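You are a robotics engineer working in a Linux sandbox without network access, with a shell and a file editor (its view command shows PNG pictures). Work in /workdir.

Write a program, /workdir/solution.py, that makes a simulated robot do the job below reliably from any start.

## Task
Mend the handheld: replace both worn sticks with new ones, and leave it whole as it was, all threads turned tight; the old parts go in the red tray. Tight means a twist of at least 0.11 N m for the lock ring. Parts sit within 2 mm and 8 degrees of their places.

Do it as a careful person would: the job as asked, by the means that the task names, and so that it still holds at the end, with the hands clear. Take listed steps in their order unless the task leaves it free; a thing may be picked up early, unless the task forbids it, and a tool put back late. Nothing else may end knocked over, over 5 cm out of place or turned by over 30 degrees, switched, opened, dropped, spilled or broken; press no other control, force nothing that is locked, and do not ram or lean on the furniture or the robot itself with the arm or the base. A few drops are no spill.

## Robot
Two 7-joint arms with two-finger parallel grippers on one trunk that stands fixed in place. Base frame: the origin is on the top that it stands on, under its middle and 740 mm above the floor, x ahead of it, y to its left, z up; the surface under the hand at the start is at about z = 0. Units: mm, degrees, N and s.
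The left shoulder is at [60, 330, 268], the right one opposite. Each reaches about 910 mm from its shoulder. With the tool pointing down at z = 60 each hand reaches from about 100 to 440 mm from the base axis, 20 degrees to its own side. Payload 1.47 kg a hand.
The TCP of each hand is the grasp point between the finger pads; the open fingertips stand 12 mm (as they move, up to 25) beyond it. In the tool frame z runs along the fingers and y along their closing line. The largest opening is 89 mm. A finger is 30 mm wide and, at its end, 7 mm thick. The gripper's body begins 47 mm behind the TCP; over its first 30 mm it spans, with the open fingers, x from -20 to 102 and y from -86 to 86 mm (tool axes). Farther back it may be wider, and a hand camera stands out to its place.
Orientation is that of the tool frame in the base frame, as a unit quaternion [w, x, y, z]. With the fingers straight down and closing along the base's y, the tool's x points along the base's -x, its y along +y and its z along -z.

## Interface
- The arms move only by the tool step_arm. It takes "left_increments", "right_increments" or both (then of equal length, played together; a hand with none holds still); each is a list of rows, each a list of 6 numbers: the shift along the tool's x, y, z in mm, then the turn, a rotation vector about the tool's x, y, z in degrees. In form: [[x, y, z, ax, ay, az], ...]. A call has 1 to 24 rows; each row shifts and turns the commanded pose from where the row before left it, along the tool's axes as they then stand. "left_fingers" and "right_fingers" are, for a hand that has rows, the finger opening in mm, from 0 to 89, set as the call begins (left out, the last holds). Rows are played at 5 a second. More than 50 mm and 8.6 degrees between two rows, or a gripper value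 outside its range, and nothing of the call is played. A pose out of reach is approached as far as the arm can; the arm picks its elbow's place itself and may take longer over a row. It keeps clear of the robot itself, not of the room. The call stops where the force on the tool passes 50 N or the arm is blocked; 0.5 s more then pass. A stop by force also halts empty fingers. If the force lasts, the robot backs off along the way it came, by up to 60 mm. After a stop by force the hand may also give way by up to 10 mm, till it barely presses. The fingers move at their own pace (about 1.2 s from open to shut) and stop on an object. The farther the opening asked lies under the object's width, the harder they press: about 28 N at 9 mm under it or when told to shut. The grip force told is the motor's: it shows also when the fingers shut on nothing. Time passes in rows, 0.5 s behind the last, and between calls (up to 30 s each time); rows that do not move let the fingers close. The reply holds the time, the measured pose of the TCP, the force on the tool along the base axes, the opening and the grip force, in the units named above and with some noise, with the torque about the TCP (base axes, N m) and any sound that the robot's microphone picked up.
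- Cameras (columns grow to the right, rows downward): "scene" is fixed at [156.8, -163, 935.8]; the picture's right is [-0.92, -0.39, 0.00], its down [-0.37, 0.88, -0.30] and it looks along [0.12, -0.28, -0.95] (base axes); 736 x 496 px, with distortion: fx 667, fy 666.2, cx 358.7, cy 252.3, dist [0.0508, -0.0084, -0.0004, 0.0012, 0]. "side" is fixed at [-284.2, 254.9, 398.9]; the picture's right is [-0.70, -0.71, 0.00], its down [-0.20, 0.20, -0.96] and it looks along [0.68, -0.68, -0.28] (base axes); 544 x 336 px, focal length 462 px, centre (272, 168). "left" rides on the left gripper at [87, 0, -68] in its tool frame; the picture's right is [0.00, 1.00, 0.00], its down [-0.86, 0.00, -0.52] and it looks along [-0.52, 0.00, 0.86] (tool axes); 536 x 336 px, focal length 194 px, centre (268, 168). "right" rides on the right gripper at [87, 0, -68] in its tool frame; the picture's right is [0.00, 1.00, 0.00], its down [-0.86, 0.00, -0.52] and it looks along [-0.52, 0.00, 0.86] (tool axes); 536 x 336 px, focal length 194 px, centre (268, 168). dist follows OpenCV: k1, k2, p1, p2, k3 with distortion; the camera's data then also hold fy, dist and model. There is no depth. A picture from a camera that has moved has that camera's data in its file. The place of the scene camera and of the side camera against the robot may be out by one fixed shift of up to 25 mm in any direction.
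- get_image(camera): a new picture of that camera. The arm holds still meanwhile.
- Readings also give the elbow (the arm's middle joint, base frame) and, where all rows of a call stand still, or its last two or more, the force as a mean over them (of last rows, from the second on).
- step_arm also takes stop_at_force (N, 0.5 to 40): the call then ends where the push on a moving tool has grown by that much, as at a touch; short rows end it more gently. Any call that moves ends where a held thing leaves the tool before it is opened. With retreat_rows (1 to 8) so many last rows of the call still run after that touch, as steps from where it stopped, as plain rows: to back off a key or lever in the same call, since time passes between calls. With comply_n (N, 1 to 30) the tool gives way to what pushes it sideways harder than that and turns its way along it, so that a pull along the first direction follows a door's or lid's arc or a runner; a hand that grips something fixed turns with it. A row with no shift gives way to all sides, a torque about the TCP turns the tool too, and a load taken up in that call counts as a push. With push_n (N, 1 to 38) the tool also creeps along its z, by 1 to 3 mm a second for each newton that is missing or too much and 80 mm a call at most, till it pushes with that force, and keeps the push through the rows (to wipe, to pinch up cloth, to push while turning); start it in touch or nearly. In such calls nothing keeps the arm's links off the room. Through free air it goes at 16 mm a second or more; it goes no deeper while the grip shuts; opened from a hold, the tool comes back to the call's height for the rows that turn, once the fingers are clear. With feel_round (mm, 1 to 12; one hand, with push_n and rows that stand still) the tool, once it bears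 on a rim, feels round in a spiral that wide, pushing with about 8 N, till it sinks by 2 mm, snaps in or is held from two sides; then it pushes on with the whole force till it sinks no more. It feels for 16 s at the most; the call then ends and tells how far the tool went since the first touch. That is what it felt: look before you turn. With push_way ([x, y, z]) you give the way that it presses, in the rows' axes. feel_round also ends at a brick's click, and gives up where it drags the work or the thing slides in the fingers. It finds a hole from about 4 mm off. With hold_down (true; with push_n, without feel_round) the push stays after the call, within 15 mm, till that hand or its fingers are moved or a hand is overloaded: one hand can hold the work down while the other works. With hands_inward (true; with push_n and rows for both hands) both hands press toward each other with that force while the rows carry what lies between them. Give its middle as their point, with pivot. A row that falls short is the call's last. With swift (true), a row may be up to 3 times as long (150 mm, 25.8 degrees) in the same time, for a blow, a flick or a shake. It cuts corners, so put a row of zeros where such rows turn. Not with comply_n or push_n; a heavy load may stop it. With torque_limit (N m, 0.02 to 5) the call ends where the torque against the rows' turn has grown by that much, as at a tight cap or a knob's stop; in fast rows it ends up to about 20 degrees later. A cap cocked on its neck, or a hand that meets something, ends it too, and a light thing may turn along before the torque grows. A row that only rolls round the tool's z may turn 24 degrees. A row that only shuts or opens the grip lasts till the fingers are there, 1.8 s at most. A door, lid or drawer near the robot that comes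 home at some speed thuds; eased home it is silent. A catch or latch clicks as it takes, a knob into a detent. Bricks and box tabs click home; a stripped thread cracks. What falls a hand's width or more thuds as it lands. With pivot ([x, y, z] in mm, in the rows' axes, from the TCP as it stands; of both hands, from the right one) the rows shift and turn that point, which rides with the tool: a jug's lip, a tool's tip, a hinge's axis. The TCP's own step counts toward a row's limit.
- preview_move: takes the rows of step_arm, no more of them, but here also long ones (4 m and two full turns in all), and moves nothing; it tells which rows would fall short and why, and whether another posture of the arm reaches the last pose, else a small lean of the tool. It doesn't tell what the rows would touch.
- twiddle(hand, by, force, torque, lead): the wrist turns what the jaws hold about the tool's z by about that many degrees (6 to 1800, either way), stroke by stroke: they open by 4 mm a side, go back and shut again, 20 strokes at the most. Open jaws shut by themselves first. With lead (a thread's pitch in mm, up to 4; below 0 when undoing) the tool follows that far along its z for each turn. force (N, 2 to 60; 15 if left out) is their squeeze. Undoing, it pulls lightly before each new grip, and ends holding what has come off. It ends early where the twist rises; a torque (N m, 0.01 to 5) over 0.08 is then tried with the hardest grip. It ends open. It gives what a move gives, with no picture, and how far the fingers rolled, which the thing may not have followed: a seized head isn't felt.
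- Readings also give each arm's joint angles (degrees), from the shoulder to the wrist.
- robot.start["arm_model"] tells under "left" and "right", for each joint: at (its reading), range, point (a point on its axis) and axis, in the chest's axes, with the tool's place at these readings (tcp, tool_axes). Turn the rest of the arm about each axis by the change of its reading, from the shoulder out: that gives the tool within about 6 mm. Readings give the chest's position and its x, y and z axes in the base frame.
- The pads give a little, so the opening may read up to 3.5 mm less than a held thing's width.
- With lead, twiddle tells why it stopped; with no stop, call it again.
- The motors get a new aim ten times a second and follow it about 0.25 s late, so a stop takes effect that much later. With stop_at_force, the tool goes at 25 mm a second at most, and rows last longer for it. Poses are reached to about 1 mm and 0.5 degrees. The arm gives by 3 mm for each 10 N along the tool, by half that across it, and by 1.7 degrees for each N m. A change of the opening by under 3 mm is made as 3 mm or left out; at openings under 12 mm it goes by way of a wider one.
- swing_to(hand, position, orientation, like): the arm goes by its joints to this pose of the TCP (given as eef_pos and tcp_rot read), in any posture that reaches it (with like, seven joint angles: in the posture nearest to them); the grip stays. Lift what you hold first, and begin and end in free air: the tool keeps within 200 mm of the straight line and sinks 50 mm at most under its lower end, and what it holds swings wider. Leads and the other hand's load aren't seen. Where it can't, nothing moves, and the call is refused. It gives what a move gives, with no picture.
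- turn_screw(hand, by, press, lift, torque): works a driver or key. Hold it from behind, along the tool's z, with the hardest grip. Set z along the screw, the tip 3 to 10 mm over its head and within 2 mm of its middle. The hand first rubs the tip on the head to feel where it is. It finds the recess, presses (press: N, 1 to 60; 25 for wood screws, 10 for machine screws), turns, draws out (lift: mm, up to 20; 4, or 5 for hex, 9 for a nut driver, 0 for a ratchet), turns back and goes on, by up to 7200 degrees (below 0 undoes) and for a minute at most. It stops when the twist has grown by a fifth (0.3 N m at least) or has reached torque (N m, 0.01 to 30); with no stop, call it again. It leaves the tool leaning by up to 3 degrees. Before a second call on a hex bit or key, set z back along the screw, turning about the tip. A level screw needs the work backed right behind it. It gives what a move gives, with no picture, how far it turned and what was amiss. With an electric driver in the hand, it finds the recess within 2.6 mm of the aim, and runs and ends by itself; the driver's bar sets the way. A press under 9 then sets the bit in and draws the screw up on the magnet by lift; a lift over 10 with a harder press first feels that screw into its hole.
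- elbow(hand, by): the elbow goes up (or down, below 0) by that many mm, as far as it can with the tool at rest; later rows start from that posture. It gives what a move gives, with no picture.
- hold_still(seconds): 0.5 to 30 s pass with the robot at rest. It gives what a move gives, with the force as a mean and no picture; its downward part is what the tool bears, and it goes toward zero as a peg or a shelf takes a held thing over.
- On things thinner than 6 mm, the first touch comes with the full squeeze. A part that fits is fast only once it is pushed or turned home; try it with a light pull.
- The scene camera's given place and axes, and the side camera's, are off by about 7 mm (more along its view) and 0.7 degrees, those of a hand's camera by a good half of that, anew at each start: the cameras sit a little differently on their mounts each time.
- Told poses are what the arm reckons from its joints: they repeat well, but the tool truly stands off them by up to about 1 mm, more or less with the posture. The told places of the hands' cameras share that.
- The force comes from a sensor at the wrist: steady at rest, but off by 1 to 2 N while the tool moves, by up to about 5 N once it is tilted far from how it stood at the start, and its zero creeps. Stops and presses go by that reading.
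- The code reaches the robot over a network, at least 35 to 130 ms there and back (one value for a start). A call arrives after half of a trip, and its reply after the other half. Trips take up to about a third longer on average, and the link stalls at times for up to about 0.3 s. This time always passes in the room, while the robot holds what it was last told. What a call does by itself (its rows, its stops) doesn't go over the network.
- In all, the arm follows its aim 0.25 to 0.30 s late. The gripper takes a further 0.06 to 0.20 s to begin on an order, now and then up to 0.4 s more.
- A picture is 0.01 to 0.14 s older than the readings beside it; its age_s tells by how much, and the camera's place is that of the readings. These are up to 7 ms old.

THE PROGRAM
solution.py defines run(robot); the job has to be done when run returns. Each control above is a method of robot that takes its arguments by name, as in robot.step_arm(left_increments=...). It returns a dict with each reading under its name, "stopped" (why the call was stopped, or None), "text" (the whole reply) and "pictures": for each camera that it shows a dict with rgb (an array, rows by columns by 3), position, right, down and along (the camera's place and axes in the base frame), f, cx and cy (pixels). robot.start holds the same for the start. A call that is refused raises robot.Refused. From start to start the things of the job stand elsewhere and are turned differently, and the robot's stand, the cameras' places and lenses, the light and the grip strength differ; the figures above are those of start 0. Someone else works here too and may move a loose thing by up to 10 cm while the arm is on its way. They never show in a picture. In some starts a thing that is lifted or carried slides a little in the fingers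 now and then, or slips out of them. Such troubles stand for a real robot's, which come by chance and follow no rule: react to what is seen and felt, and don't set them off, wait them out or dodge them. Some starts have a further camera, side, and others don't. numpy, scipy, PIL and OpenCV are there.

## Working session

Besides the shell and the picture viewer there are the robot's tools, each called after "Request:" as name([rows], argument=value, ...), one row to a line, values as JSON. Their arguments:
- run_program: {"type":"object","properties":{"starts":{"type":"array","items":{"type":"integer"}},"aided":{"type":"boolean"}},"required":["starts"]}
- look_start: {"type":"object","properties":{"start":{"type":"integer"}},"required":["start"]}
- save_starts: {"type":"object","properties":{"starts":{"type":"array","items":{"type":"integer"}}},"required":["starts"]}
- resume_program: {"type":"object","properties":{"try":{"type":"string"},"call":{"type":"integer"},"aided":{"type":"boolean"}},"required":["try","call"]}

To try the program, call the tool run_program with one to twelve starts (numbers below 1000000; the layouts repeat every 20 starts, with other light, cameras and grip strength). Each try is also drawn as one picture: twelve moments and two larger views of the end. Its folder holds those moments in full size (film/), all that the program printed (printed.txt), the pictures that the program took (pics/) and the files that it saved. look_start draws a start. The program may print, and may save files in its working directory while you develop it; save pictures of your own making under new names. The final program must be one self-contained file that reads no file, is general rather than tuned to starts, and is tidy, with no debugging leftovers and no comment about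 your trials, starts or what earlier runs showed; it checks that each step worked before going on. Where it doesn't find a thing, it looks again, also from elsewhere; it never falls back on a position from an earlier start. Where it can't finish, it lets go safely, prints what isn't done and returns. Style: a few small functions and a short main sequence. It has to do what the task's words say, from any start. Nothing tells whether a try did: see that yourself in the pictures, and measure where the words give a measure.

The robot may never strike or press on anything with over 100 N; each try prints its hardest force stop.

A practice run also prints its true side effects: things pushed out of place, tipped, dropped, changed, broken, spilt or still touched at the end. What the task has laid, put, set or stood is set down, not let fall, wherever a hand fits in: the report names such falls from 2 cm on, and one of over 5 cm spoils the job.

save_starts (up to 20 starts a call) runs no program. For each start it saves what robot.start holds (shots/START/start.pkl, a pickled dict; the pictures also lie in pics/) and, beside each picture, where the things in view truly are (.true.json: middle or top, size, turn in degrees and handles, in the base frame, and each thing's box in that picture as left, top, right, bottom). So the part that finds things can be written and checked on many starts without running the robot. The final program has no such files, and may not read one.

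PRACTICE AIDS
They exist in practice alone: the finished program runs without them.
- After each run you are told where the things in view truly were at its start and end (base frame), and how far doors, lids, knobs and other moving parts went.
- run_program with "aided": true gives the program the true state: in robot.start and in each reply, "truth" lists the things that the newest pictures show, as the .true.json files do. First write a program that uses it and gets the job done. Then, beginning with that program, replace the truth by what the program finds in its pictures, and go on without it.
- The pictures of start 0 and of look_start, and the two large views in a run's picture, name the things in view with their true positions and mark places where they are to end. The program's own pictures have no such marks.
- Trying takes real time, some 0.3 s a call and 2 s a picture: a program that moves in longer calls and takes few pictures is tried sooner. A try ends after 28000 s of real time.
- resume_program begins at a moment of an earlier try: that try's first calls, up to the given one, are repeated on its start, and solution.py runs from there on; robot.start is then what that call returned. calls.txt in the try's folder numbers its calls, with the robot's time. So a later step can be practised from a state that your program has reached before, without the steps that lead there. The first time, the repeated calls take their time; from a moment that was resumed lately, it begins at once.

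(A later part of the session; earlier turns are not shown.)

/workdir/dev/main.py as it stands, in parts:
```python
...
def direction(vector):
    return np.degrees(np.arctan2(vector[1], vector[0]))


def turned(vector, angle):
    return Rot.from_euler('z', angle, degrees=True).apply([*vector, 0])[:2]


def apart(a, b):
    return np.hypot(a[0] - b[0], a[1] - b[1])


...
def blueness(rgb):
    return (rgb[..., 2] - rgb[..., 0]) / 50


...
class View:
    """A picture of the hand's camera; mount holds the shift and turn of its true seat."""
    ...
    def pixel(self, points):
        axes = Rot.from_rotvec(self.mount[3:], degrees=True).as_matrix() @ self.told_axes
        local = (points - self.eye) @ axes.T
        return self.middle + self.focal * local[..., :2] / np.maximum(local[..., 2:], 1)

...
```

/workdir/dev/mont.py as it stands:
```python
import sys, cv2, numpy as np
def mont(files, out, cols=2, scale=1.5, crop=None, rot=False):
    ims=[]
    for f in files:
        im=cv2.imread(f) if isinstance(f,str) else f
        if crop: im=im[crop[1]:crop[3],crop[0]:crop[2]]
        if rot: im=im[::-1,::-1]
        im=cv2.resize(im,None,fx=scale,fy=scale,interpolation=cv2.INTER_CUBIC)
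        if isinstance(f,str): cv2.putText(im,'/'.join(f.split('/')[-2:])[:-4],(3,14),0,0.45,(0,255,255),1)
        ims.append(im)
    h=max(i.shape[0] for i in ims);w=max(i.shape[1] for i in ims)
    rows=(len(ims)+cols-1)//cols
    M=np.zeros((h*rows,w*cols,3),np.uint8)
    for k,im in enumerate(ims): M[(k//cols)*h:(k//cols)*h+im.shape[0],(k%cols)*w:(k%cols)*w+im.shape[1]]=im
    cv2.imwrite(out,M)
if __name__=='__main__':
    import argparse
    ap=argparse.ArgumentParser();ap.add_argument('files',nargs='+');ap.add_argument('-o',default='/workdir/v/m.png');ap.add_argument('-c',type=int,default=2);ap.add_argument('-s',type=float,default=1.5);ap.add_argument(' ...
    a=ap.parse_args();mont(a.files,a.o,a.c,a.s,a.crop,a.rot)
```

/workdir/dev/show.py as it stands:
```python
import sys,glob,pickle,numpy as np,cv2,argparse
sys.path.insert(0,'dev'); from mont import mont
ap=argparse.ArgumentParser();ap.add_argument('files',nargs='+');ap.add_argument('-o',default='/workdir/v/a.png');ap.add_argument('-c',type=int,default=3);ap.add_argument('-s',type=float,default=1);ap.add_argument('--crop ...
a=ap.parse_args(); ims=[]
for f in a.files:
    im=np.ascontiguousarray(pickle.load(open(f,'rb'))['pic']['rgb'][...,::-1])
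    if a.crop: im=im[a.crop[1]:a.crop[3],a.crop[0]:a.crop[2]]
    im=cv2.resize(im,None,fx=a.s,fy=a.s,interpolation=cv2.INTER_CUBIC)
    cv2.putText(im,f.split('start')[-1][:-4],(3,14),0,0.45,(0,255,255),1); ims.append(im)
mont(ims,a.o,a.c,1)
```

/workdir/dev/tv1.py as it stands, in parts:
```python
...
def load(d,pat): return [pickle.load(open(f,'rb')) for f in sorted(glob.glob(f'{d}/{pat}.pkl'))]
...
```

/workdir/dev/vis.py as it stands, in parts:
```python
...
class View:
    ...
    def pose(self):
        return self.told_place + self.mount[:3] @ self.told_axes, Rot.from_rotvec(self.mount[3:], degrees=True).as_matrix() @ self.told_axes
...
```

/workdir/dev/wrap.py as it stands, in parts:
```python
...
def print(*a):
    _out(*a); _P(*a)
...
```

Request:
run_program(starts=[310,311,312,314,315,316,317,318], aided=true)

```text
start 310: the program ran to its end; ended at 576 s after 413 calls; force stops 0; side effects: none; picture: runs/042_start310/film.png
truly, at the start (base frame, mm): new stick middle [383.0, -161.0, 22.0], turned -90.0 degrees; new stick middle [383.0, -215.0, 22.0], turned -90.0 degrees; lock ring middle [242.0, -221.0, 33.0], turned -90.0 degrees; lock ring middle [242.0, -389.0, 33.0], turned -90.0 degrees; worn stick middle [240.0, -221.0, 32.0], turned -90.0 degrees; worn stick middle [240.0, -389.0, 32.0], turned -90.0 degrees; red tray top [384.0, -391.0, 4.0], turned 31.0 degrees; red tray middle [384.0, -391.0, 9.0], turned 31.0 degrees; drift logger middle [438.0, 52.0, 33.0], turned -90.0 degrees; blue plug middle [320.0, -55.0, 6.0], turned -180.0 degrees; leaflet middle [581.0, -369.0, 133.0], turned -90.0 degrees; red plug middle [277.0, -55.0, 6.0], turned -180.0 degrees; green tray middle [385.0, -188.0, 6.0],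 turned -90.0 degrees; yellow plug middle [234.0, -55.0, 6.0], turned -180.0 degrees; handheld middle [230.0, -305.0, 20.0], turned -90.0 degrees; wiring chart middle [586.0, 135.0, 133.0], turned -90.0 degrees
truly, at the end (base frame, mm): new stick middle [414.0, -144.0, 21.0], turned -43.0 degrees; new stick middle [240.0, -221.0, 32.0], turned -90.0 degrees; lock ring middle [220.0, -133.0, 6.0], turned -84.0 degrees; lock ring middle [284.0, -117.0, 6.0], turned -41.0 degrees; worn stick middle [359.0, -407.0, 22.0], turned -100.0 degrees; worn stick middle [404.0, -379.0, 22.0], turned -97.0 degrees; red tray top [384.0, -391.0, 4.0], turned 31.0 degrees; blue plug middle [320.0, -55.0, 6.0], turned -180.0 degrees; red plug middle [277.0, -55.0, 6.0], turned -180.0 degrees; yellow plug middle [234.0, -55.0, 6.0], turned -180.0 degrees; green plug middle [191.0, -55.0, 6.0], turned -180.0 degrees; green tray middle [385.0, -188.0, 6.0], turned -90.0 degrees; drift logger middle [438.0, 52.0, 33.0], turned -90.0 degrees; handheld middle [230.0, -305.0, 20.0], turned -90.0 degrees; stick jig middle [438.0, 218.0, 45.0], turned -90.0 degrees; red tray middle [384.0, -391.0, 9.0], turned 31.0 degrees
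bin_worn_stick: the worn stick is not in the fingers
bin_worn_stick: the worn stick is not in the fingers
fit_new_stick: the new stick is not in the fingers
fit_new_stick: no standing new stick was found
fit_new_stick: no standing new stick was found
fit_new_stick: no standing new stick was found
fit_new_stick: no standing new stick was found
fit_new_stick: no standing new stick was found
Stopped: fit_new_stick failed. Not done: fit_new_stick (right), <lambda> (left), <lambda> (right)

start 311: the program ran to its end; ended at 575 s after 407 calls; force stops 0; side effects: none; picture: runs/042_start311/film.png
truly, at the start (base frame, mm): new stick middle [295.0, -164.0, 22.0], turned -86.0 degrees; new stick middle [299.0, -218.0, 22.0], turned -86.0 degrees; lock ring middle [192.0, -221.0, 33.0], turned -90.0 degrees; lock ring middle [192.0, -389.0, 33.0], turned -90.0 degrees; worn stick middle [190.0, -221.0, 32.0], turned -90.0 degrees; worn stick middle [190.0, -389.0, 32.0], turned -90.0 degrees; red tray top [301.0, -410.0, 4.0], turned -90.0 degrees; leaflet middle [464.0, -340.0, 133.0], turned -88.0 degrees; wiring chart middle [536.0, 135.0, 133.0], turned -90.0 degrees; drift logger middle [388.0, 52.0, 33.0], turned -90.0 degrees; red tray middle [301.0, -410.0, 9.0], turned -90.0 degrees; green tray middle [299.0, -191.0, 6.0], turned -86.0 degrees; blue plug middle [270.0, -55.0, 6.0], turned -180.0 degrees; stick jig middle [388.0, 218.0, 45.0], turned -90.0 degrees; handheld middle [180.0, -305.0, 20.0], turned -90.0 degrees; red plug middle [227.0, -55.0, 6.0], turned -180.0 degrees
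truly, at the end (base frame, mm): new stick middle [268.0, -108.0, 11.0], turned 77.0 degrees; new stick middle [190.0, -221.0, 32.0], turned -90.0 degrees; lock ring middle [169.0, -131.0, 6.0], turned -82.0 degrees; lock ring middle [230.0, -116.0, 6.0], turned -25.0 degrees; worn stick middle [300.0, -435.0, 22.0], turned -163.0 degrees; worn stick middle [299.0, -387.0, 22.0], turned -98.0 degrees; red tray top [301.0, -410.0, 4.0], turned -90.0 degrees; blue plug middle [270.0, -53.0, 6.0], turned 179.0 degrees; red plug middle [227.0, -55.0, 6.0], turned -180.0 degrees; yellow plug middle [184.0, -55.0, 6.0], turned -180.0 degrees; green plug middle [141.0, -55.0, 6.0], turned -180.0 degrees; green tray middle [303.0, -195.0, 6.0], turned -87.0 degrees; drift logger middle [388.0, 52.0, 33.0], turned -90.0 degrees; handheld middle [180.0, -305.0, 20.0], turned -90.0 degrees; stick jig middle [388.0, 218.0, 45.0], turned -90.0 degrees; leaflet middle [464.0, -340.0, 133.0], turned -88.0 degrees
bin_worn_stick: the worn stick is not in the fingers
bin_worn_stick: the worn stick is not in the fingers
fit_new_stick: the new stick is not in the fingers
fit_new_stick: the new stick is not in the fingers
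fit_new_stick: no standing new stick was found
fit_new_stick: no standing new stick was found
fit_new_stick: no standing new stick was found
fit_new_stick: no standing new stick was found
Stopped: fit_new_stick failed. Not done: fit_new_stick (right), <lambda> (left), <lambda> (right)

start 312: the program ran to its end; ended at 219 s after 141 calls; force stops 0; side effects: none; picture: runs/042_start312/film.png
truly, at the start (base frame, mm): new stick middle [348.0, -74.0, 22.0], turned -85.0 degrees; new stick middle [353.0, -127.0, 22.0], turned -85.0 degrees; lock ring middle [242.0, -121.0, 33.0], turned -90.0 degrees; lock ring middle [242.0, -289.0, 33.0], turned -90.0 degrees; worn stick middle [240.0, -121.0, 32.0], turned -90.0 degrees; worn stick middle [240.0, -289.0, 32.0], turned -90.0 degrees; red tray top [378.0, -336.0, 4.0], turned -109.0 degrees; red tray middle [378.0, -336.0, 9.0], turned -109.0 degrees; green tray middle [353.0, -100.0, 6.0], turned -85.0 degrees; handheld middle [230.0, -205.0, 20.0], turned -90.0 degrees; blue plug middle [320.0, 46.0, 6.0], turned -180.0 degrees; red plug middle [277.0, 46.0, 6.0], turned -180.0 degrees; drift logger middle [438.0, 152.0, 33.0], turned -90.0 degrees; leaflet middle [559.0, -251.0, 133.0], turned -92.0 degrees; yellow plug middle [234.0, 46.0, 6.0], turned -180.0 degrees; green plug middle [191.0, 46.0, 6.0], turned -180.0 degrees
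truly, at the end (base frame, mm): new stick middle [349.0, -74.0, 22.0], turned -85.0 degrees; new stick middle [354.0, -128.0, 22.0], turned -85.0 degrees; lock ring middle [220.0, -31.0, 6.0], turned -102.0 degrees; lock ring middle [284.0, -17.0, 6.0], turned -60.0 degrees; worn stick middle [240.0, -121.0, 32.0], turned -90.0 degrees; worn stick middle [240.0, -290.0, 32.0], turned -90.0 degrees; red tray top [378.0, -336.0, 4.0], turned -109.0 degrees; handheld middle [230.0, -205.0, 20.0], turned -90.0 degrees; red tray middle [378.0, -336.0, 9.0], turned -109.0 degrees; green tray middle [353.0, -101.0, 6.0], turned -85.0 degrees; stick jig middle [438.0, 318.0, 45.0], turned -90.0 degrees; green plug middle [191.0, 46.0, 6.0], turned -180.0 degrees; drift logger middle [438.0, 152.0, 33.0], turned -90.0 degrees; yellow plug middle [234.0, 46.0, 6.0], turned -180.0 degrees; wiring chart middle [586.0, 235.0, 133.0], turned -90.0 degrees; leaflet middle [559.0, -251.0, 133.0], turned -92.0 degrees
bin_worn_stick: the worn stick is not in the fingers
bin_worn_stick: a pose is out of reach
bin_worn_stick: a pose is out of reach
bin_worn_stick: a pose is out of reach
bin_worn_stick: a pose is out of reach
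Stopped: bin_worn_stick failed. Not done: bin_worn_stick (left), bin_worn_stick (right), fit_new_stick (left), fit_new_stick (right), <lambda> (left), <lambda> (right)
The hand could not be lifted clear: a pose is out of reach

start 314: the program ran to its end; ended at 676 s after 496 calls; force stops 0; side effects: none; picture: runs/042_start314/film.png
truly, at the start (base frame, mm): new stick middle [383.0, -72.0, 22.0], turned -71.0 degrees; new stick middle [400.0, -124.0, 22.0], turned -71.0 degrees; lock ring middle [242.0, -121.0, 33.0], turned -90.0 degrees; lock ring middle [242.0, -289.0, 33.0], turned -90.0 degrees; worn stick middle [240.0, -121.0, 32.0], turned -90.0 degrees; worn stick middle [240.0, -289.0, 32.0], turned -90.0 degrees; red tray top [368.0, -250.0, 4.0], turned 52.0 degrees; green tray middle [393.0, -97.0, 6.0], turned -71.0 degrees; red tray middle [368.0, -250.0, 9.0], turned 52.0 degrees; handheld middle [230.0, -205.0, 20.0], turned -90.0 degrees; blue plug middle [320.0, 46.0, 6.0], turned -180.0 degrees; red plug middle [277.0, 46.0, 6.0], turned -180.0 degrees; drift logger middle [438.0, 152.0, 33.0], turned -90.0 degrees; yellow plug middle [234.0, 46.0, 6.0], turned -180.0 degrees; leaflet middle [571.0, -264.0, 133.0], turned -92.0 degrees; green plug middle [191.0, 46.0, 6.0], turned -180.0 degrees
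truly, at the end (base frame, mm): new stick middle [407.0, -99.0, 16.0], turned -172.0 degrees; new stick middle [240.0, -121.0, 32.0], turned -90.0 degrees; lock ring middle [220.0, -32.0, 6.0], turned -92.0 degrees; lock ring middle [285.0, -31.0, 6.0], turned -63.0 degrees; worn stick middle [350.0, -271.0, 22.0], turned -140.0 degrees; worn stick middle [373.0, -227.0, 15.0], turned -142.0 degrees; red tray top [368.0, -250.0, 4.0], turned 52.0 degrees; red tray middle [368.0, -250.0, 9.0], turned 52.0 degrees; handheld middle [230.0, -205.0, 20.0], turned -90.0 degrees; leaflet middle [571.0, -264.0, 133.0], turned -92.0 degrees; green tray middle [393.0, -97.0, 6.0], turned -71.0 degrees; stick jig middle [438.0, 318.0, 45.0], turned -90.0 degrees; blue plug middle [320.0, 46.0, 6.0], turned -180.0 degrees; red plug middle [277.0, 46.0, 6.0], turned -180.0 degrees; yellow plug middle [234.0, 46.0, 6.0], turned -180.0 degrees; drift logger middle [438.0, 152.0, 33.0], turned -90.0 degrees
bin_worn_stick: the worn stick is not in the fingers
bin_worn_stick: the worn stick is not in the fingers
bin_worn_stick: the worn stick is not in the fingers
fit_new_stick: the new stick is not in the fingers
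fit_new_stick: no standing new stick was found
fit_new_stick: no standing new stick was found
fit_new_stick: no standing new stick was found
fit_new_stick: no standing new stick was found
fit_new_stick: no standing new stick was found
Stopped: fit_new_stick failed. Not done: fit_new_stick (right), <lambda> (left), <lambda> (right)

start 315: the program ran to its end; ended at 244 s after 154 calls; force stops 0; side effects: none; picture: runs/042_start315/film.png
truly, at the start (base frame, mm): new stick middle [341.0, -77.0, 22.0], turned -83.0 degrees; new stick middle [348.0, -131.0, 22.0], turned -83.0 degrees; lock ring middle [242.0, -121.0, 33.0], turned -90.0 degrees; lock ring middle [242.0, -289.0, 33.0], turned -90.0 degrees; worn stick middle [240.0, -121.0, 32.0], turned -90.0 degrees; worn stick middle [240.0, -289.0, 32.0], turned -90.0 degrees; red tray top [357.0, -260.0, 4.0], turned -90.0 degrees; leaflet middle [514.0, -226.0, 133.0], turned -88.0 degrees; green tray middle [346.0, -104.0, 6.0], turned -83.0 degrees; red tray middle [357.0, -260.0, 9.0], turned -90.0 degrees; drift logger middle [438.0, 152.0, 33.0], turned -90.0 degrees; blue plug middle [320.0, 46.0, 6.0], turned -180.0 degrees; handheld middle [230.0, -205.0, 20.0], turned -90.0 degrees; red plug middle [277.0, 46.0, 6.0], turned -180.0 degrees; yellow plug middle [234.0, 46.0, 6.0], turned -180.0 degrees; wiring chart middle [586.0, 235.0, 133.0], turned -90.0 degrees
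truly, at the end (base frame, mm): new stick middle [341.0, -77.0, 22.0], turned -83.0 degrees; new stick middle [348.0, -131.0, 22.0], turned -83.0 degrees; lock ring middle [219.0, -32.0, 6.0], turned -90.0 degrees; lock ring middle [281.0, -19.0, 6.0], turned -58.0 degrees; worn stick middle [241.0, -122.0, 36.0], turned -92.0 degrees; worn stick middle [234.0, -289.0, 36.0], turned -92.0 degrees; red tray top [357.0, -260.0, 4.0], turned -90.0 degrees; handheld middle [226.0, -205.0, 25.0], turned -92.0 degrees; red tray middle [357.0, -260.0, 9.0], turned -90.0 degrees; green tray middle [346.0, -104.0, 6.0], turned -83.0 degrees; green plug middle [191.0, 46.0, 6.0], turned -180.0 degrees; yellow plug middle [234.0, 46.0, 6.0], turned -180.0 degrees; red plug middle [277.0, 46.0, 6.0], turned -180.0 degrees; leaflet middle [514.0, -226.0, 133.0], turned -88.0 degrees; blue plug middle [320.0, 46.0, 6.0], turned -180.0 degrees; stick jig middle [438.0, 318.0, 45.0], turned -90.0 degrees
bin_worn_stick: the worn stick is not in the fingers
bin_worn_stick: the worn stick is not in the fingers
bin_worn_stick: a pose is out of reach
bin_worn_stick: a pose is out of reach
bin_worn_stick: a pose is out of reach
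Stopped: bin_worn_stick failed. Not done: bin_worn_stick (left), bin_worn_stick (right), fit_new_stick (left), fit_new_stick (right), <lambda> (left), <lambda> (right)
The hand could not be lifted clear: a pose is out of reach

start 316: the program ran to its end; ended at 577 s after 425 calls; force stops 0; side effects: none; picture: runs/042_start316/film.png
truly, at the start (base frame, mm): new stick middle [407.0, -118.0, 22.0], turned -98.0 degrees; new stick middle [399.0, -172.0, 22.0], turned -98.0 degrees; lock ring middle [292.0, -171.0, 33.0], turned -90.0 degrees; lock ring middle [292.0, -339.0, 33.0], turned -90.0 degrees; worn stick middle [290.0, -171.0, 32.0], turned -90.0 degrees; worn stick middle [290.0, -339.0, 32.0], turned -90.0 degrees; red tray top [396.0, -337.0, 4.0], turned -94.0 degrees; drift logger middle [488.0, 102.0, 33.0], turned -90.0 degrees; blue plug middle [370.0, -5.0, 6.0], turned -180.0 degrees; red plug middle [327.0, -5.0, 6.0], turned -180.0 degrees; green tray middle [405.0, -145.0, 6.0], turned -98.0 degrees; yellow plug middle [284.0, -5.0, 6.0], turned -180.0 degrees; leaflet middle [571.0, -261.0, 133.0], turned -87.0 degrees; wiring chart middle [636.0, 185.0, 133.0], turned -90.0 degrees; green plug middle [241.0, -5.0, 6.0], turned -180.0 degrees; red tray middle [396.0, -337.0, 9.0], turned -94.0 degrees
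truly, at the end (base frame, mm): new stick middle [383.0, -140.0, 18.0], turned -55.0 degrees; new stick middle [291.0, -172.0, 32.0], turned -90.0 degrees; lock ring middle [270.0, -82.0, 6.0], turned -85.0 degrees; lock ring middle [334.0, -81.0, 6.0], turned -62.0 degrees; worn stick middle [391.0, -364.0, 22.0], turned -140.0 degrees; worn stick middle [396.0, -314.0, 22.0], turned -104.0 degrees; red tray top [396.0, -337.0, 4.0], turned -94.0 degrees; green tray middle [405.0, -145.0, 6.0], turned -98.0 degrees; handheld middle [280.0, -255.0, 20.0], turned -90.0 degrees; blue plug middle [370.0, -5.0, 6.0], turned -180.0 degrees; red plug middle [327.0, -5.0, 6.0], turned -180.0 degrees; leaflet middle [571.0, -261.0, 133.0], turned -87.0 degrees; yellow plug middle [284.0, -5.0, 6.0], turned -180.0 degrees; red tray middle [396.0, -337.0, 9.0], turned -94.0 degrees; green plug middle [241.0, -5.0, 6.0], turned -180.0 degrees; drift logger middle [488.0, 102.0, 33.0], turned -90.0 degrees
bin_worn_stick: the worn stick is not in the fingers
bin_worn_stick: the worn stick is not in the fingers
fit_new_stick: the new stick is not in the fingers
fit_new_stick: no standing new stick was found
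fit_new_stick: no standing new stick was found
fit_new_stick: no standing new stick was found
fit_new_stick: no standing new stick was found
fit_new_stick: no standing new stick was found
Stopped: fit_new_stick failed. Not done: fit_new_stick (right), <lambda> (left), <lambda> (right)

start 317: the program ran to its end; ended at 332 s after 231 calls; force stops 0; side effects: none; picture: runs/042_start317/film.png
truly, at the start (base frame, mm): new stick middle [360.0, -78.0, 22.0], turned -97.0 degrees; new stick middle [353.0, -131.0, 22.0], turned -97.0 degrees; lock ring middle [242.0, -121.0, 33.0], turned -90.0 degrees; lock ring middle [242.0, -289.0, 33.0], turned -90.0 degrees; worn stick middle [240.0, -121.0, 32.0], turned -90.0 degrees; worn stick middle [240.0, -289.0, 32.0], turned -90.0 degrees; red tray top [363.0, -280.0, 4.0], turned -86.0 degrees; leaflet middle [537.0, -216.0, 133.0], turned -94.0 degrees; drift logger middle [438.0, 152.0, 33.0], turned -90.0 degrees; green tray middle [358.0, -105.0, 6.0], turned -97.0 degrees; blue plug middle [320.0, 46.0, 6.0], turned -180.0 degrees; red plug middle [277.0, 46.0, 6.0], turned -180.0 degrees; wiring chart middle [586.0, 235.0, 133.0], turned -90.0 degrees; yellow plug middle [234.0, 46.0, 6.0], turned -180.0 degrees; red tray middle [363.0, -280.0, 9.0], turned -86.0 degrees; green plug middle [191.0, 46.0, 6.0], turned -180.0 degrees
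truly, at the end (base frame, mm): new stick middle [360.0, -78.0, 22.0], turned -97.0 degrees; new stick middle [353.0, -131.0, 22.0], turned -97.0 degrees; lock ring middle [220.0, -32.0, 6.0], turned -103.0 degrees; lock ring middle [283.0, -19.0, 6.0], turned -62.0 degrees; worn stick middle [362.0, -305.0, 22.0], turned -141.0 degrees; worn stick middle [253.0, -297.0, 36.0], turned -118.0 degrees; red tray top [363.0, -280.0, 4.0], turned -86.0 degrees; handheld middle [230.0, -205.0, 20.0], turned -90.0 degrees; red tray middle [363.0, -280.0, 9.0], turned -86.0 degrees; green tray middle [358.0, -105.0, 6.0], turned -97.0 degrees; leaflet middle [537.0, -216.0, 133.0], turned -94.0 degrees; stick jig middle [438.0, 318.0, 45.0], turned -90.0 degrees; drift logger middle [438.0, 152.0, 33.0], turned -90.0 degrees; yellow plug middle [234.0, 46.0, 6.0], turned -180.0 degrees; red plug middle [277.0, 46.0, 6.0], turned -180.0 degrees; wiring chart middle [586.0, 235.0, 133.0], turned -90.0 degrees
bin_worn_stick: the worn stick is not in the fingers
bin_worn_stick: the worn stick is not in the fingers
bin_worn_stick: the worn stick is not in the fingers
bin_worn_stick: the worn stick is not in the fingers
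bin_worn_stick: the worn stick is not in the fingers
bin_worn_stick: the worn stick is not in the fingers
Stopped: bin_worn_stick failed. Not done: bin_worn_stick (right), fit_new_stick (left), fit_new_stick (right), <lambda> (left), <lambda> (right)

start 318: the program ran to its end; ended at 540 s after 394 calls; force stops 0; side effects: none; picture: runs/042_start318/film.png
truly, at the start (base frame, mm): new stick middle [360.0, -189.0, 22.0], turned -99.0 degrees; new stick middle [352.0, -242.0, 22.0], turned -99.0 degrees; lock ring middle [242.0, -171.0, 33.0], turned -90.0 degrees; lock ring middle [242.0, -339.0, 33.0], turned -90.0 degrees; worn stick middle [240.0, -171.0, 32.0], turned -90.0 degrees; worn stick middle [240.0, -339.0, 32.0], turned -90.0 degrees; red tray top [354.0, -377.0, 4.0], turned 81.0 degrees; blue plug middle [320.0, -5.0, 6.0], turned -180.0 degrees; drift logger middle [438.0, 102.0, 33.0], turned -90.0 degrees; leaflet middle [523.0, -255.0, 133.0], turned -91.0 degrees; red plug middle [277.0, -5.0, 6.0], turned -180.0 degrees; yellow plug middle [234.0, -5.0, 6.0], turned -180.0 degrees; green tray middle [358.0, -216.0, 6.0], turned -99.0 degrees; red tray middle [354.0, -377.0, 9.0], turned 81.0 degrees; green plug middle [191.0, -5.0, 6.0], turned -180.0 degrees; handheld middle [230.0, -255.0, 20.0], turned -90.0 degrees
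truly, at the end (base frame, mm): new stick middle [240.0, -172.0, 32.0], turned -88.0 degrees; new stick middle [355.0, -249.0, 16.0], turned 139.0 degrees; lock ring middle [220.0, -82.0, 6.0], turned -86.0 degrees; lock ring middle [284.0, -68.0, 6.0], turned -55.0 degrees; worn stick middle [357.0, -399.0, 22.0], turned -53.0 degrees; worn stick middle [357.0, -354.0, 22.0], turned -108.0 degrees; red tray top [354.0, -377.0, 4.0], turned 81.0 degrees; green tray middle [358.0, -216.0, 6.0], turned -99.0 degrees; handheld middle [230.0, -255.0, 20.0], turned -90.0 degrees; leaflet middle [523.0, -255.0, 133.0], turned -91.0 degrees; red tray middle [354.0, -377.0, 9.0], turned 81.0 degrees; blue plug middle [320.0, -5.0, 6.0], turned -180.0 degrees; red plug middle [277.0, -5.0, 6.0], turned -180.0 degrees; yellow plug middle [234.0, -5.0, 6.0], turned -180.0 degrees; green plug middle [191.0, -5.0, 6.0], turned -180.0 degrees; stick jig middle [438.0, 268.0, 45.0], turned -90.0 degrees
bin_worn_stick: the worn stick is not in the fingers
bin_worn_stick: the worn stick is not in the fingers
fit_new_stick: the new stick is not in the fingers
fit_new_stick: the new stick is not in the fingers
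fit_new_stick: no standing new stick was found
fit_new_stick: no standing new stick was found
fit_new_stick: no standing new stick was found
fit_new_stick: no standing new stick was found
Stopped: fit_new_stick failed. Not done: fit_new_stick (right), <lambda> (left), <lambda> (right)
```

```bash
cd /workdir; grep -h DROPPED runs/042_*/log.txt | cut -c1-150; for s in 312 315 317; do echo "=== $s"; sed -n '/DROPPED/,$p' runs/042_start$s/log.txt | grep -vE "find_tray|^bin_|bin_worn_stick RAISED|let_go|touch" | cut -c1-220 | tail -n +$([ $s = 317 ] && echo 12 || echo 1) | head -13; done
```

```text
DROPPED worn stick [ 242.8 -220.3   90.3] worn[-4.8 -1.7 35. ]y-47t14
DROPPED worn stick [ 241.6 -388.7   90.6] worn[-1.6 -1.3 32. ]y-89t0
DROPPED new stick [ 384.6 -159.2   87.7] 
DROPPED worn stick [ 192.3 -220.9   90.9] worn[-1.3 -0.1 32. ]y-90t0
DROPPED worn stick [ 190.  -388.3   89.9] worn[-1.  -0.7 32. ]y-89t0
DROPPED new stick [ 303.8 -223.5   86.7] new [-1.8  1.5 22. ]y-93t0
DROPPED new stick [ 301.4 -168.6   86.1] 
DROPPED worn stick [ 240.6 -121.    91.2] worn[-0.6  0.  32. ]y-90t0
DROPPED worn stick [ 240.7 -119.3   90.8] worn[-1.7 -1.7 32. ]y-90t0
DROPPED worn stick [ 241.6 -287.8   90.7] worn[-9.6  6.8 33. ]y-111t64
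DROPPED new stick [383.6 -71.4  85.7] 
DROPPED worn stick [ 240.9 -120.4   90.6] worn[-10.9  -1.6  35. ]y-86t47
DROPPED worn stick [ 291.8 -170.4   90.7] worn[-0.8 -0.6 32. ]y-93t0
DROPPED worn stick [ 290.1 -337.6   90.6] worn[-1.1 -2.4 32. ]y-90t0
DROPPED new stick [ 409.4 -118.1   86.4] 
DROPPED worn stick [ 240.9 -118.9   90.9] worn[ 3.1 -1.1 35. ]y-83t18
DROPPED worn stick [ 241.3 -287.8   90.7] worn[12.7 -7.2 35. ]y-104t70
DROPPED worn stick [ 241.2 -170.1   90.3] worn[-12.2  -2.9  35. ]y-88t51
DROPPED worn stick [ 242.  -337.5   90.2] worn[-2.  -1.5 32. ]y-90t0
DROPPED new stick [ 361.  -187.2   87.3] new [-2.   0.2 22. ]y-104t0
DROPPED new stick [ 357.8 -211.    87.4] 
=== 312
DROPPED worn stick [ 240.6 -121.    91.2] worn[-0.6  0.  32. ]y-90t0
 192.0 #019 .pick RAISED Setback('the worn stick is not in the fingers') | p=[ 240.7 -121.1   95.8] yaw=-86 w=0.0 fz=0.0 tq=0.01 | worn[-0.7  0.1 32. ]y-90t0
 198.1 #020 .newcomer  -> [ 102.3 -361.5   22. ] | p=[ 312.6 -185.1  200.2] yaw=-175 w=56.1 fz=0.0 tq=0.0 | 
 200.2 #020 ..!! None ["right hand out of reach, approached as far as the arm can: row 7 (row 7: the arm would meet the robot's body; short by 25.0 mm and 0.0 degrees)"] | p=[ 181.8 -293.4  130.1] yaw=-173 w=56.1 fz=0.3 
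 200.2 #020 .pick RAISED Setback('a pose is out of reach') | p=[ 181.8 -293.4  130.1] yaw=-173 w=56.1 fz=0.3 tq=0.01 | 
 204.0 #021 .newcomer  -> [ 102.3 -361.5   22. ] | p=[ 312.2 -184.5  199.6] yaw=-175 w=56.1 fz=0.2 tq=0.01 | 
 206.1 #021 ..!! None ["right hand out of reach, approached as far as the arm can: row 7 (row 7: the arm would meet the robot's body; short by 24.0 mm and 0.0 degrees)"] | p=[ 181.8 -294.6  128.3] yaw=-173 w=56.1 fz=0.4 
 206.1 #021 .pick RAISED Setback('a pose is out of reach') | p=[ 181.8 -294.6  128.3] yaw=-173 w=56.1 fz=0.4 tq=0.01 | 
 209.8 #022 .newcomer  -> [ 102.3 -361.5   22. ] | p=[ 312.9 -185.4  199.8] yaw=-175 w=56.1 fz=0.1 tq=0.01 | 
 211.9 #022 ..!! None ["right hand out of reach, approached as far as the arm can: row 7 (row 7: the arm would meet the robot's body; short by 24.0 mm and 0.0 degrees)"] | p=[ 181.8 -295.1  129.4] yaw=-173 w=56.1 fz=0.0 
 211.9 #022 .pick RAISED Setback('a pose is out of reach') | p=[ 181.8 -295.1  129.4] yaw=-173 w=56.1 fz=0.0 tq=0.01 | 
 215.6 #023 .newcomer  -> [ 102.3 -361.5   22. ] | p=[ 313.  -184.3  198.9] yaw=-175 w=56.1 fz=0.3 tq=0.0 | 
 217.7 #023 ..!! None ["right hand out of reach, approached as far as the arm can: row 7 (row 7: the arm would meet the robot's body; short by 22.0 mm and 0.0 degrees)"] | p=[ 181.2 -295.1  127.3] yaw=-173 w=56.1 fz=0.3 
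=== 315
DROPPED worn stick [ 240.9 -120.4   90.6] worn[-10.9  -1.6  35. ]y-86t47
 191.7 #019 .pick RAISED Setback('the worn stick is not in the fingers') | p=[ 240.7 -120.6   95.9] yaw=-86 w=0.0 fz=-0.5 tq=-0.01 | worn[-10.7  -1.4  35. ]y-86t47
 197.8 #020 .newcomer  -> None | p=[ 312.7 -186.1  200.2] yaw=-175 w=56.1 fz=-0.3 tq=-0.01 | 
 202.9 #022 .locate sock -> [ 241.3 -121.6   32. ] | p=[ 241.9 -121.1   85.1] yaw=-86 w=56.1 fz=-0.4 tq=0.0 | worn[-11.3  -0.4  35. ]y-86t47
 210.3 #022 ..!! stopped in row 4 (right hand): the held thing left the tool; the commanded pose is now the measured one [] | p=[ 240.4 -120.2   95.9] yaw=-86 w=0.0 fz=-0.4 tq=-0.01 | worn[ 3.6 -0.8 36. ]y-91t6
 210.3 #022 .pick RAISED Setback('the worn stick is not in the fingers') | p=[ 240.4 -120.2   95.9] yaw=-86 w=0.0 fz=-0.4 tq=-0.01 | worn[ 3.6 -0.8 36. ]y-91t6
 216.5 #023 .newcomer  -> [ 182.  -241.4   22. ] | p=[ 312.6 -185.2  199.8] yaw=-175 w=56.1 fz=-0.5 tq=-0.01 | 
 238.5 #023 ..!! None ["right hand out of reach, approached as far as the arm can: row 12 (row 12: the arm would meet the robot's body; short by 0.0 mm and 8.0 degrees)"] | p=[ 182.3 -242.    82.4] yaw=-225 w=56.1 fz=-0.
 238.5 #023 .pick RAISED Setback('a pose is out of reach') | p=[ 182.3 -242.    82.4] yaw=-225 w=56.1 fz=-0.1 tq=0.0 | 
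 240.2 #023 ..!! None ["right hand out of reach, approached as far as the arm can: row 1 (row 1: the arm would meet the robot's body; short by 15.0 mm and 0.0 degrees)"] | p=[ 182.9 -241.    87.3] yaw=-225 w=56.1 fz=-0.4
 242.0 #023 ..!! None ["right hand out of reach, approached as far as the arm can: row 1 (row 1: the arm would meet the robot's body; short by 13.0 mm and 0.0 degrees)"] | p=[ 182.7 -241.1   90.2] yaw=-225 w=56.1 fz=-0.4
Stopped: bin_worn_stick failed. Not done: bin_worn_stick (left), bin_worn_stick (right), fit_new_stick (left), fit_new_stick (right), <lambda> (left), <lambda> (right)
 243.7 #023 !! None ["right hand out of reach, approached as far as the arm can: row 1 (row 1: the arm would meet the robot's body; short by 23.0 mm and 0.0 degrees)"] | p=[ 182.6 -241.1   90.2] yaw=-225 w=56.1 fz=-0.4 t
=== 317
 236.8 #027 .pick RAISED Setback('the worn stick is not in the fingers') | p=[ 240.9 -288.    95.7] yaw=-122 w=0.0 fz=-0.2 tq=-0.01 | worn[13.1 -7.  35. ]y-104t70
 241.9 #028 .newcomer  -> None | p=[ 312.  -185.4  199.4] yaw=-175 w=55.9 fz=-0.1 tq=-0.01 | 
 246.9 #030 .locate sock -> [ 242.1 -288.4   32. ] | p=[ 242.1 -289.    84.6] yaw=-122 w=55.9 fz=-0.1 tq=-0.01 | worn[11.9 -6.6 35. ]y-104t70
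 259.9 #030 ..!! stopped in row 3 (right hand): the held thing left the tool; the commanded pose is now the measured one [] | p=[ 241.8 -286.5   82.2] yaw=-211 w=0.0 fz=-0.4 tq=-0.01 | worn[12.2 -8.5 34. ]y-106t67
 259.9 #030 .pick RAISED Setback('the worn stick is not in the fingers') | p=[ 241.8 -286.5   82.2] yaw=-211 w=0.0 fz=-0.4 tq=-0.01 | worn[12.2 -8.5 34. ]y-106t67
 264.6 #031 .newcomer  -> None | p=[ 313.  -184.7  200.5] yaw=-175 w=55.9 fz=-0.4 tq=-0.01 | 
 270.0 #033 .locate sock -> [ 242.8 -288.8   31.5] | p=[ 243.8 -289.1   85.2] yaw=-122 w=55.9 fz=-0.5 tq=0.01 | worn[11.2 -6.2 34. ]y-106t67
 282.9 #033 ..!! stopped in row 3 (right hand): the held thing left the tool; the commanded pose is now the measured one [] | p=[ 242.2 -287.4   79.3] yaw=-212 w=0.0 fz=-0.5 tq=-0.02 | worn[10.8 -9.6 35. ]y-115t69
 282.9 #033 .pick RAISED Setback('the worn stick is not in the fingers') | p=[ 242.2 -287.4   79.3] yaw=-212 w=0.0 fz=-0.5 tq=-0.02 | worn[10.8 -9.6 35. ]y-115t69
 287.8 #034 .newcomer  -> None | p=[ 313.1 -184.4  200.3] yaw=-175 w=55.9 fz=-0.2 tq=-0.01 | 
 292.9 #036 .locate sock -> [ 243.2 -289.2   32.7] | p=[ 242.4 -289.    84.8] yaw=-122 w=55.9 fz=-0.4 tq=0.0 | worn[ 9.8 -7.8 35. ]y-115t69
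 304.9 #036 .pick RAISED Setback('the worn stick is not in the fingers') | p=[ 241.5 -286.1   63.6] yaw=-212 w=0.0 fz=13.7 tq=0.0 | worn[11.5 -9.9 35. ]y-115t62
 311.0 #037 .newcomer  -> None | p=[ 312.4 -184.4  200.2] yaw=-175 w=55.9 fz=-0.1 tq=-0.01 | 
```

```bash
cd /workdir; ls runs/042_start312/*find_tray* runs/042_start315/*find_tray* runs/042_start317/*find_tray* | tr '\n' ' '; python3 dev/show.py runs/042_start312/{017,020}_find_tray.pkl runs/042_start315/{017,023}_find_tray.pkl runs/042_start317/{029,030}_locate.pkl -c 2 -s 1.4
```

```text
runs/042_start312/017_find_tray.pkl runs/042_start312/020_find_tray.pkl runs/042_start312/021_find_tray.pkl runs/042_start312/022_find_tray.pkl runs/042_start312/023_find_tray.pkl runs/042_start315/017_find_tray.pkl runs/042_start315/020_find_tray.pkl runs/042_start315/023_find_tray.pkl runs/042_start317/017_find_tray.pkl runs/042_start317/020_find_tray.pkl runs/042_start317/024_find_tray.pkl runs/042_start317/025_find_tray.pkl runs/042_start317/028_find_tray.pkl runs/042_start317/031_find_tray.pkl runs/042_start317/034_find_tray.pkl runs/042_start317/037_find_tray.pkl 
```

View /workdir/v/a.png

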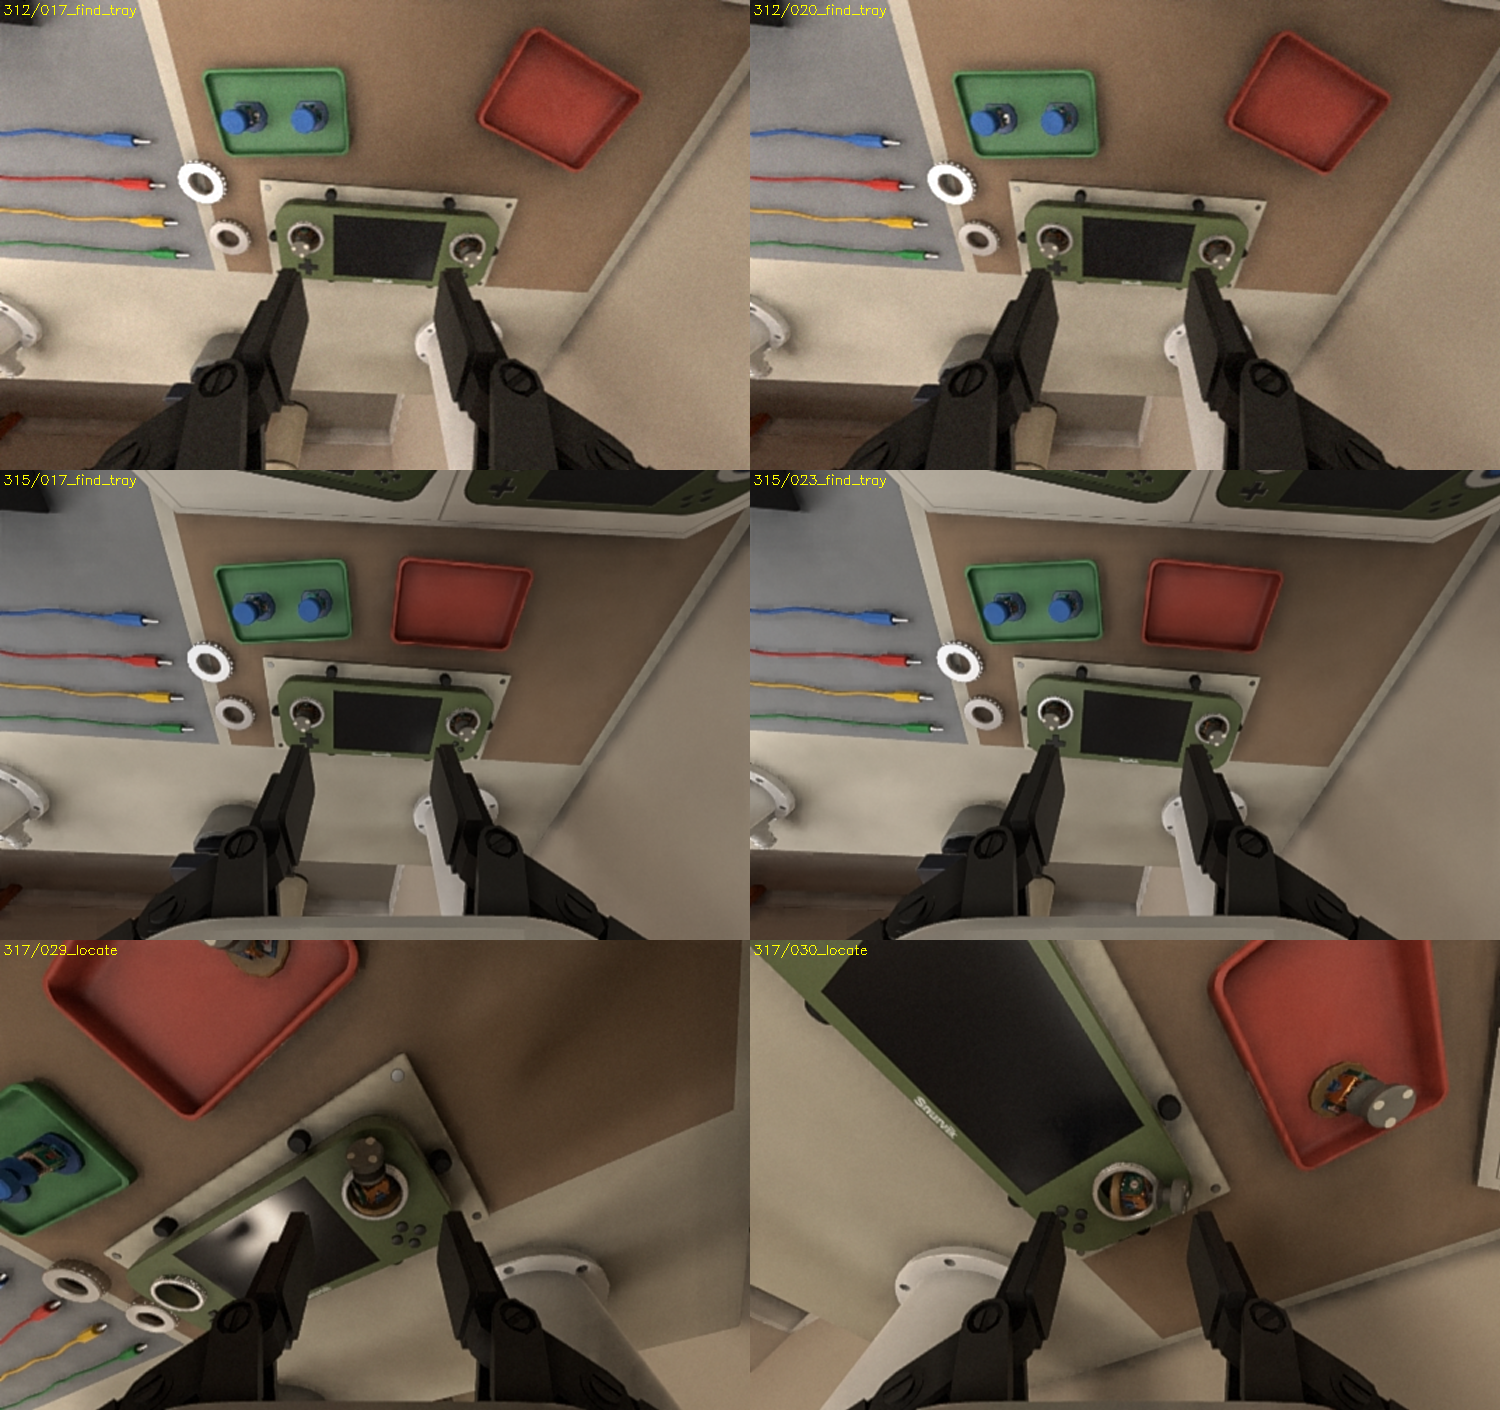

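```bash
cd /workdir; cat > dev/tpose.py <<'E'
import sys,glob,pickle,time,numpy as np,cv2
sys.path.insert(0,'dev'); from main import *
from mont import mont
from scipy.ndimage import map_coordinates
np.set_printoptions(precision=1,suppress=True,linewidth=200)
def blue(rgb): return blueness(rgb) > 0.3
RIMS = np.array([[*turned([r, 0], a), h] for r, h in ((13.5, 0), (13.5, 4), (9.5, 31), (9.5, 36.5)) for a in range(0, 360, 30)])
def fit_pose(views, guess):
    gaps = [cv2.distanceTransform(np.uint8(~blue(v.rgb)), cv2.DIST_L2, 5) for v in views]
    def misfit(pose):
        points = Rot.from_rotvec([*pose[3:], 0], degrees=True).apply(RIMS - [0, 0, 18]) + pose[:3]
        return np.concatenate([map_coordinates(gap, v.pixel(points).T[::-1], order=1, mode='nearest') for gap, v in zip(gaps, views)])
    fits = [least_squares(misfit, np.r_[guess, turned([80, 0], a)], loss='soft_l1') for a in range(0, 360, 60)]
    fits.append(least_squares(misfit, np.r_[guess, 1, 1], loss='soft_l1'))
    fits.sort(key=lambda f: f.cost); best = fits[0]
    return best.x[:3], Rot.from_rotvec([*best.x[3:], 0], degrees=True).apply([0, 0, 1]), [round(f.cost, 1) for f in fits], best.x
if __name__=='__main__':
  ims=[]; rng=np.random.default_rng(0)
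  for d in sorted(glob.glob('runs/04[02]_*')):
    fs=sorted(glob.glob(d+'/*_locate.pkl')); done=[]
    for f,g in zip(fs,fs[1:]):
        if int(g.split('/')[-1][:3])!=int(f.split('/')[-1][:3])+1: continue
        A,B=pickle.load(open(f,'rb')),pickle.load(open(g,'rb'))
        ang=np.degrees(Rot.from_matrix(A['R'].T@B['R']).magnitude())
        if not(33<A['w']<38) or ang<70 or apart(A['p'],B['p'])>30: continue
        T=[x for x in B['truth'] if x['name']=='new stick' and apart(x['centre'],B['p'])<28 and not 31<x['centre'][2]<37]
        if not T or any(apart(T[0]['centre'],c)<3 for c in done): continue
        t=T[0]; done.append(t['centre']); views=[View(X['pic'],X['mount']) for X in (A,B)]
        t0=time.time(); c,ax,costs,x=fit_pose(views,np.r_[np.array(t['centre'][:2])+rng.normal(0,6,2),20])
        tilt=np.degrees(np.arccos(ax[2]))
        print(f[5:-11],'true tilt',t['tilt'],'fit',round(tilt),'dir',round(direction(ax)),'err',c-t['centre'],costs[:4],round(time.time()-t0,2))
        if t['tilt']>5:
            for v in views:
                im=cv2.resize(v.rgb[...,::-1].astype(np.uint8),None,fx=3,fy=3,interpolation=cv2.INTER_CUBIC)
                P=(v.pixel(Rot.from_rotvec([*x[3:],0],degrees=True).apply(RIMS-[0,0,18])+x[:3])+.5)*3
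                for p in P: cv2.circle(im,tuple(map(int,p)),1,(0,255,255),-1)
                u,w=P.mean(0).astype(int); ims.append(np.ascontiguousarray(im[w-110:w+110,u-110:u+110]))
  mont(ims,'v/a.png',6,1)
E
python3 dev/tpose.py
```

```text
040_start300/032 true tilt 0 fit 4 dir 40 err [ 0.6  0.3 -0.1] [np.float64(40.6), np.float64(40.6), np.float64(40.8), np.float64(40.8)] 0.07
040_start300/038 true tilt 0 fit 2 dir 46 err [ 0.7  1.  -0.4] [np.float64(22.6), np.float64(22.6), np.float64(22.6), np.float64(22.9)] 0.09
040_start303/034 true tilt 0 fit 3 dir -13 err [0.4 0.4 0.1] [np.float64(27.1), np.float64(27.1), np.float64(27.1), np.float64(27.1)] 0.07
040_start303/042 true tilt 0 fit 3 dir -23 err [0.3 1.  0.4] [np.float64(22.1), np.float64(22.1), np.float64(22.1), np.float64(22.1)] 0.07
040_start303/048 true tilt 0 fit 1 dir 58 err [-0.4  0.5 -0.8] [np.float64(82.2), np.float64(82.2), np.float64(82.2), np.float64(82.2)] 0.07
040_start304/032 true tilt 0 fit 2 dir 26 err [0.2 0.8 0.5] [np.float64(40.1), np.float64(40.1), np.float64(40.1), np.float64(40.1)] 0.06
040_start304/038 true tilt 0 fit 4 dir 31 err [-0.4  0.  -0.4] [np.float64(25.1), np.float64(25.1), np.float64(25.1), np.float64(87.2)] 0.08
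040_start304/046 true tilt 103 fit 105 dir -161 err [-1.4  0.1  1.5] [np.float64(30.6), np.float64(30.7), np.float64(111.1), np.float64(112.3)] 0.07
040_start305/034 true tilt 0 fit 3 dir 3 err [-0.1  0.3  0.4] [np.float64(40.4), np.float64(40.4), np.float64(40.4), np.float64(40.5)] 0.06
040_start305/042 true tilt 0 fit 3 dir -4 err [0.1 1.5 0.8] [np.float64(24.7), np.float64(24.7), np.float64(24.7), np.float64(25.0)] 0.07
040_start305/048 true tilt 101 fit 102 dir -84 err [-0.1  1.   0.6] [np.float64(43.0), np.float64(55.5), np.float64(58.1), np.float64(68.5)] 0.05
040_start306/035 true tilt 0 fit 3 dir 27 err [-0.   0.9 -0.6] [np.float64(25.8), np.float64(25.8), np.float64(25.8), np.float64(25.8)] 0.06
040_start306/041 true tilt 0 fit 4 dir 40 err [-0.2  1.  -1. ] [np.float64(45.1), np.float64(45.1), np.float64(45.1), np.float64(45.1)] 0.06
040_start306/049 true tilt 0 fit 3 dir 4 err [0.4 1.2 0.8] [np.float64(28.9), np.float64(28.9), np.float64(28.9), np.float64(59.7)] 0.07
040_start307/034 true tilt 0 fit 2 dir 25 err [-0.1  1.1 -0.2] [np.float64(15.4), np.float64(15.4), np.float64(15.4), np.float64(15.4)] 0.06
040_start307/042 true tilt 0 fit 2 dir 34 err [0.7 1.  0.4] [np.float64(14.9), np.float64(14.9), np.float64(14.9), np.float64(14.9)] 0.07
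040_start308/030 true tilt 0 fit 3 dir 20 err [0.5 0.9 0.2] [np.float64(22.2), np.float64(22.2), np.float64(22.2), np.float64(22.2)] 0.05
040_start308/038 true tilt 0 fit 4 dir 14 err [-0.1  1.3 -0.3] [np.float64(24.8), np.float64(24.8), np.float64(24.8), np.float64(24.8)] 0.06
040_start309/032 true tilt 0 fit 3 dir 38 err [1.2 0.9 0.7] [np.float64(20.6), np.float64(20.6), np.float64(20.6), np.float64(20.6)] 0.08
040_start309/040 true tilt 0 fit 2 dir 13 err [ 1.1  0.6 -0.3] [np.float64(23.7), np.float64(23.7), np.float64(23.7), np.float64(23.7)] 0.08
040_start309/046 true tilt 34 fit 38 dir -167 err [ 0.7 -0.2  0.3] [np.float64(39.3), np.float64(39.3), np.float64(39.3), np.float64(39.4)] 0.06
040_start309/058 true tilt 34 fit 32 dir -138 err [0.6 0.6 0.6] [np.float64(42.3), np.float64(42.3), np.float64(44.1), np.float64(44.1)] 0.07
042_start310/037 true tilt 0 fit 3 dir 6 err [1.2 1.3 1. ] [np.float64(36.2), np.float64(36.2), np.float64(36.2), np.float64(36.2)] 0.07
042_start310/043 true tilt 0 fit 2 dir 12 err [ 0.5  0.4 -0.5] [np.float64(25.2), np.float64(25.2), np.float64(25.2), np.float64(25.2)] 0.1
042_start310/051 true tilt 76 fit 80 dir 48 err [-0.3  0.1 -0.9] [np.float64(45.8), np.float64(45.8), np.float64(45.8), np.float64(45.8)] 0.06
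042_start311/037 true tilt 0 fit 4 dir 22 err [ 0.6 -0.6 -0.3] [np.float64(24.8), np.float64(24.8), np.float64(24.8), np.float64(24.8)] 0.06
042_start311/051 true tilt 0 fit 4 dir 22 err [ 1.1 -0.2 -0.6] [np.float64(26.8), np.float64(26.8), np.float64(26.8), np.float64(26.8)] 0.06
042_start311/060 true tilt 101 fit 105 dir -51 err [1.8 0.1 1.1] [np.float64(38.6), np.float64(38.8), np.float64(90.2), np.float64(95.3)] 0.08
042_start314/040 true tilt 0 fit 4 dir 24 err [-0.6  0.1  0. ] [np.float64(37.2), np.float64(37.2), np.float64(37.2), np.float64(37.2)] 0.07
042_start314/046 true tilt 101 fit 65 dir -120 err [ -0.6 -15.4   7.5] [np.float64(25.3), np.float64(36.9), np.float64(42.3), np.float64(42.4)] 0.06
042_start316/037 true tilt 0 fit 4 dir 20 err [ 0.6  0.  -0.2] [np.float64(23.4), np.float64(23.4), np.float64(23.4), np.float64(23.4)] 0.08
042_start316/043 true tilt 0 fit 74 dir 138 err [-11.8  13.7  -5.2] [np.float64(13.3), np.float64(40.6), np.float64(43.6), np.float64(69.6)] 0.06
042_start316/051 true tilt 85 fit 79 dir -141 err [-0.5  0.1  0.8] [np.float64(15.9), np.float64(15.9), np.float64(15.9), np.float64(81.6)] 0.06
042_start318/037 true tilt 0 fit 4 dir -6 err [ 0.5  1.6 -0. ] [np.float64(54.5), np.float64(54.5), np.float64(54.5), np.float64(54.5)] 0.07
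042_start318/053 true tilt 0 fit 3 dir 5 err [ 0.6  1.3 -0. ] [np.float64(30.0), np.float64(30.0), np.float64(30.0), np.float64(30.0)] 0.06
042_start318/059 true tilt 101 fit 103 dir -95 err [0.9 1.4 0.1] [np.float64(27.2), np.float64(27.2), np.float64(60.1), np.float64(67.9)] 0.05
```

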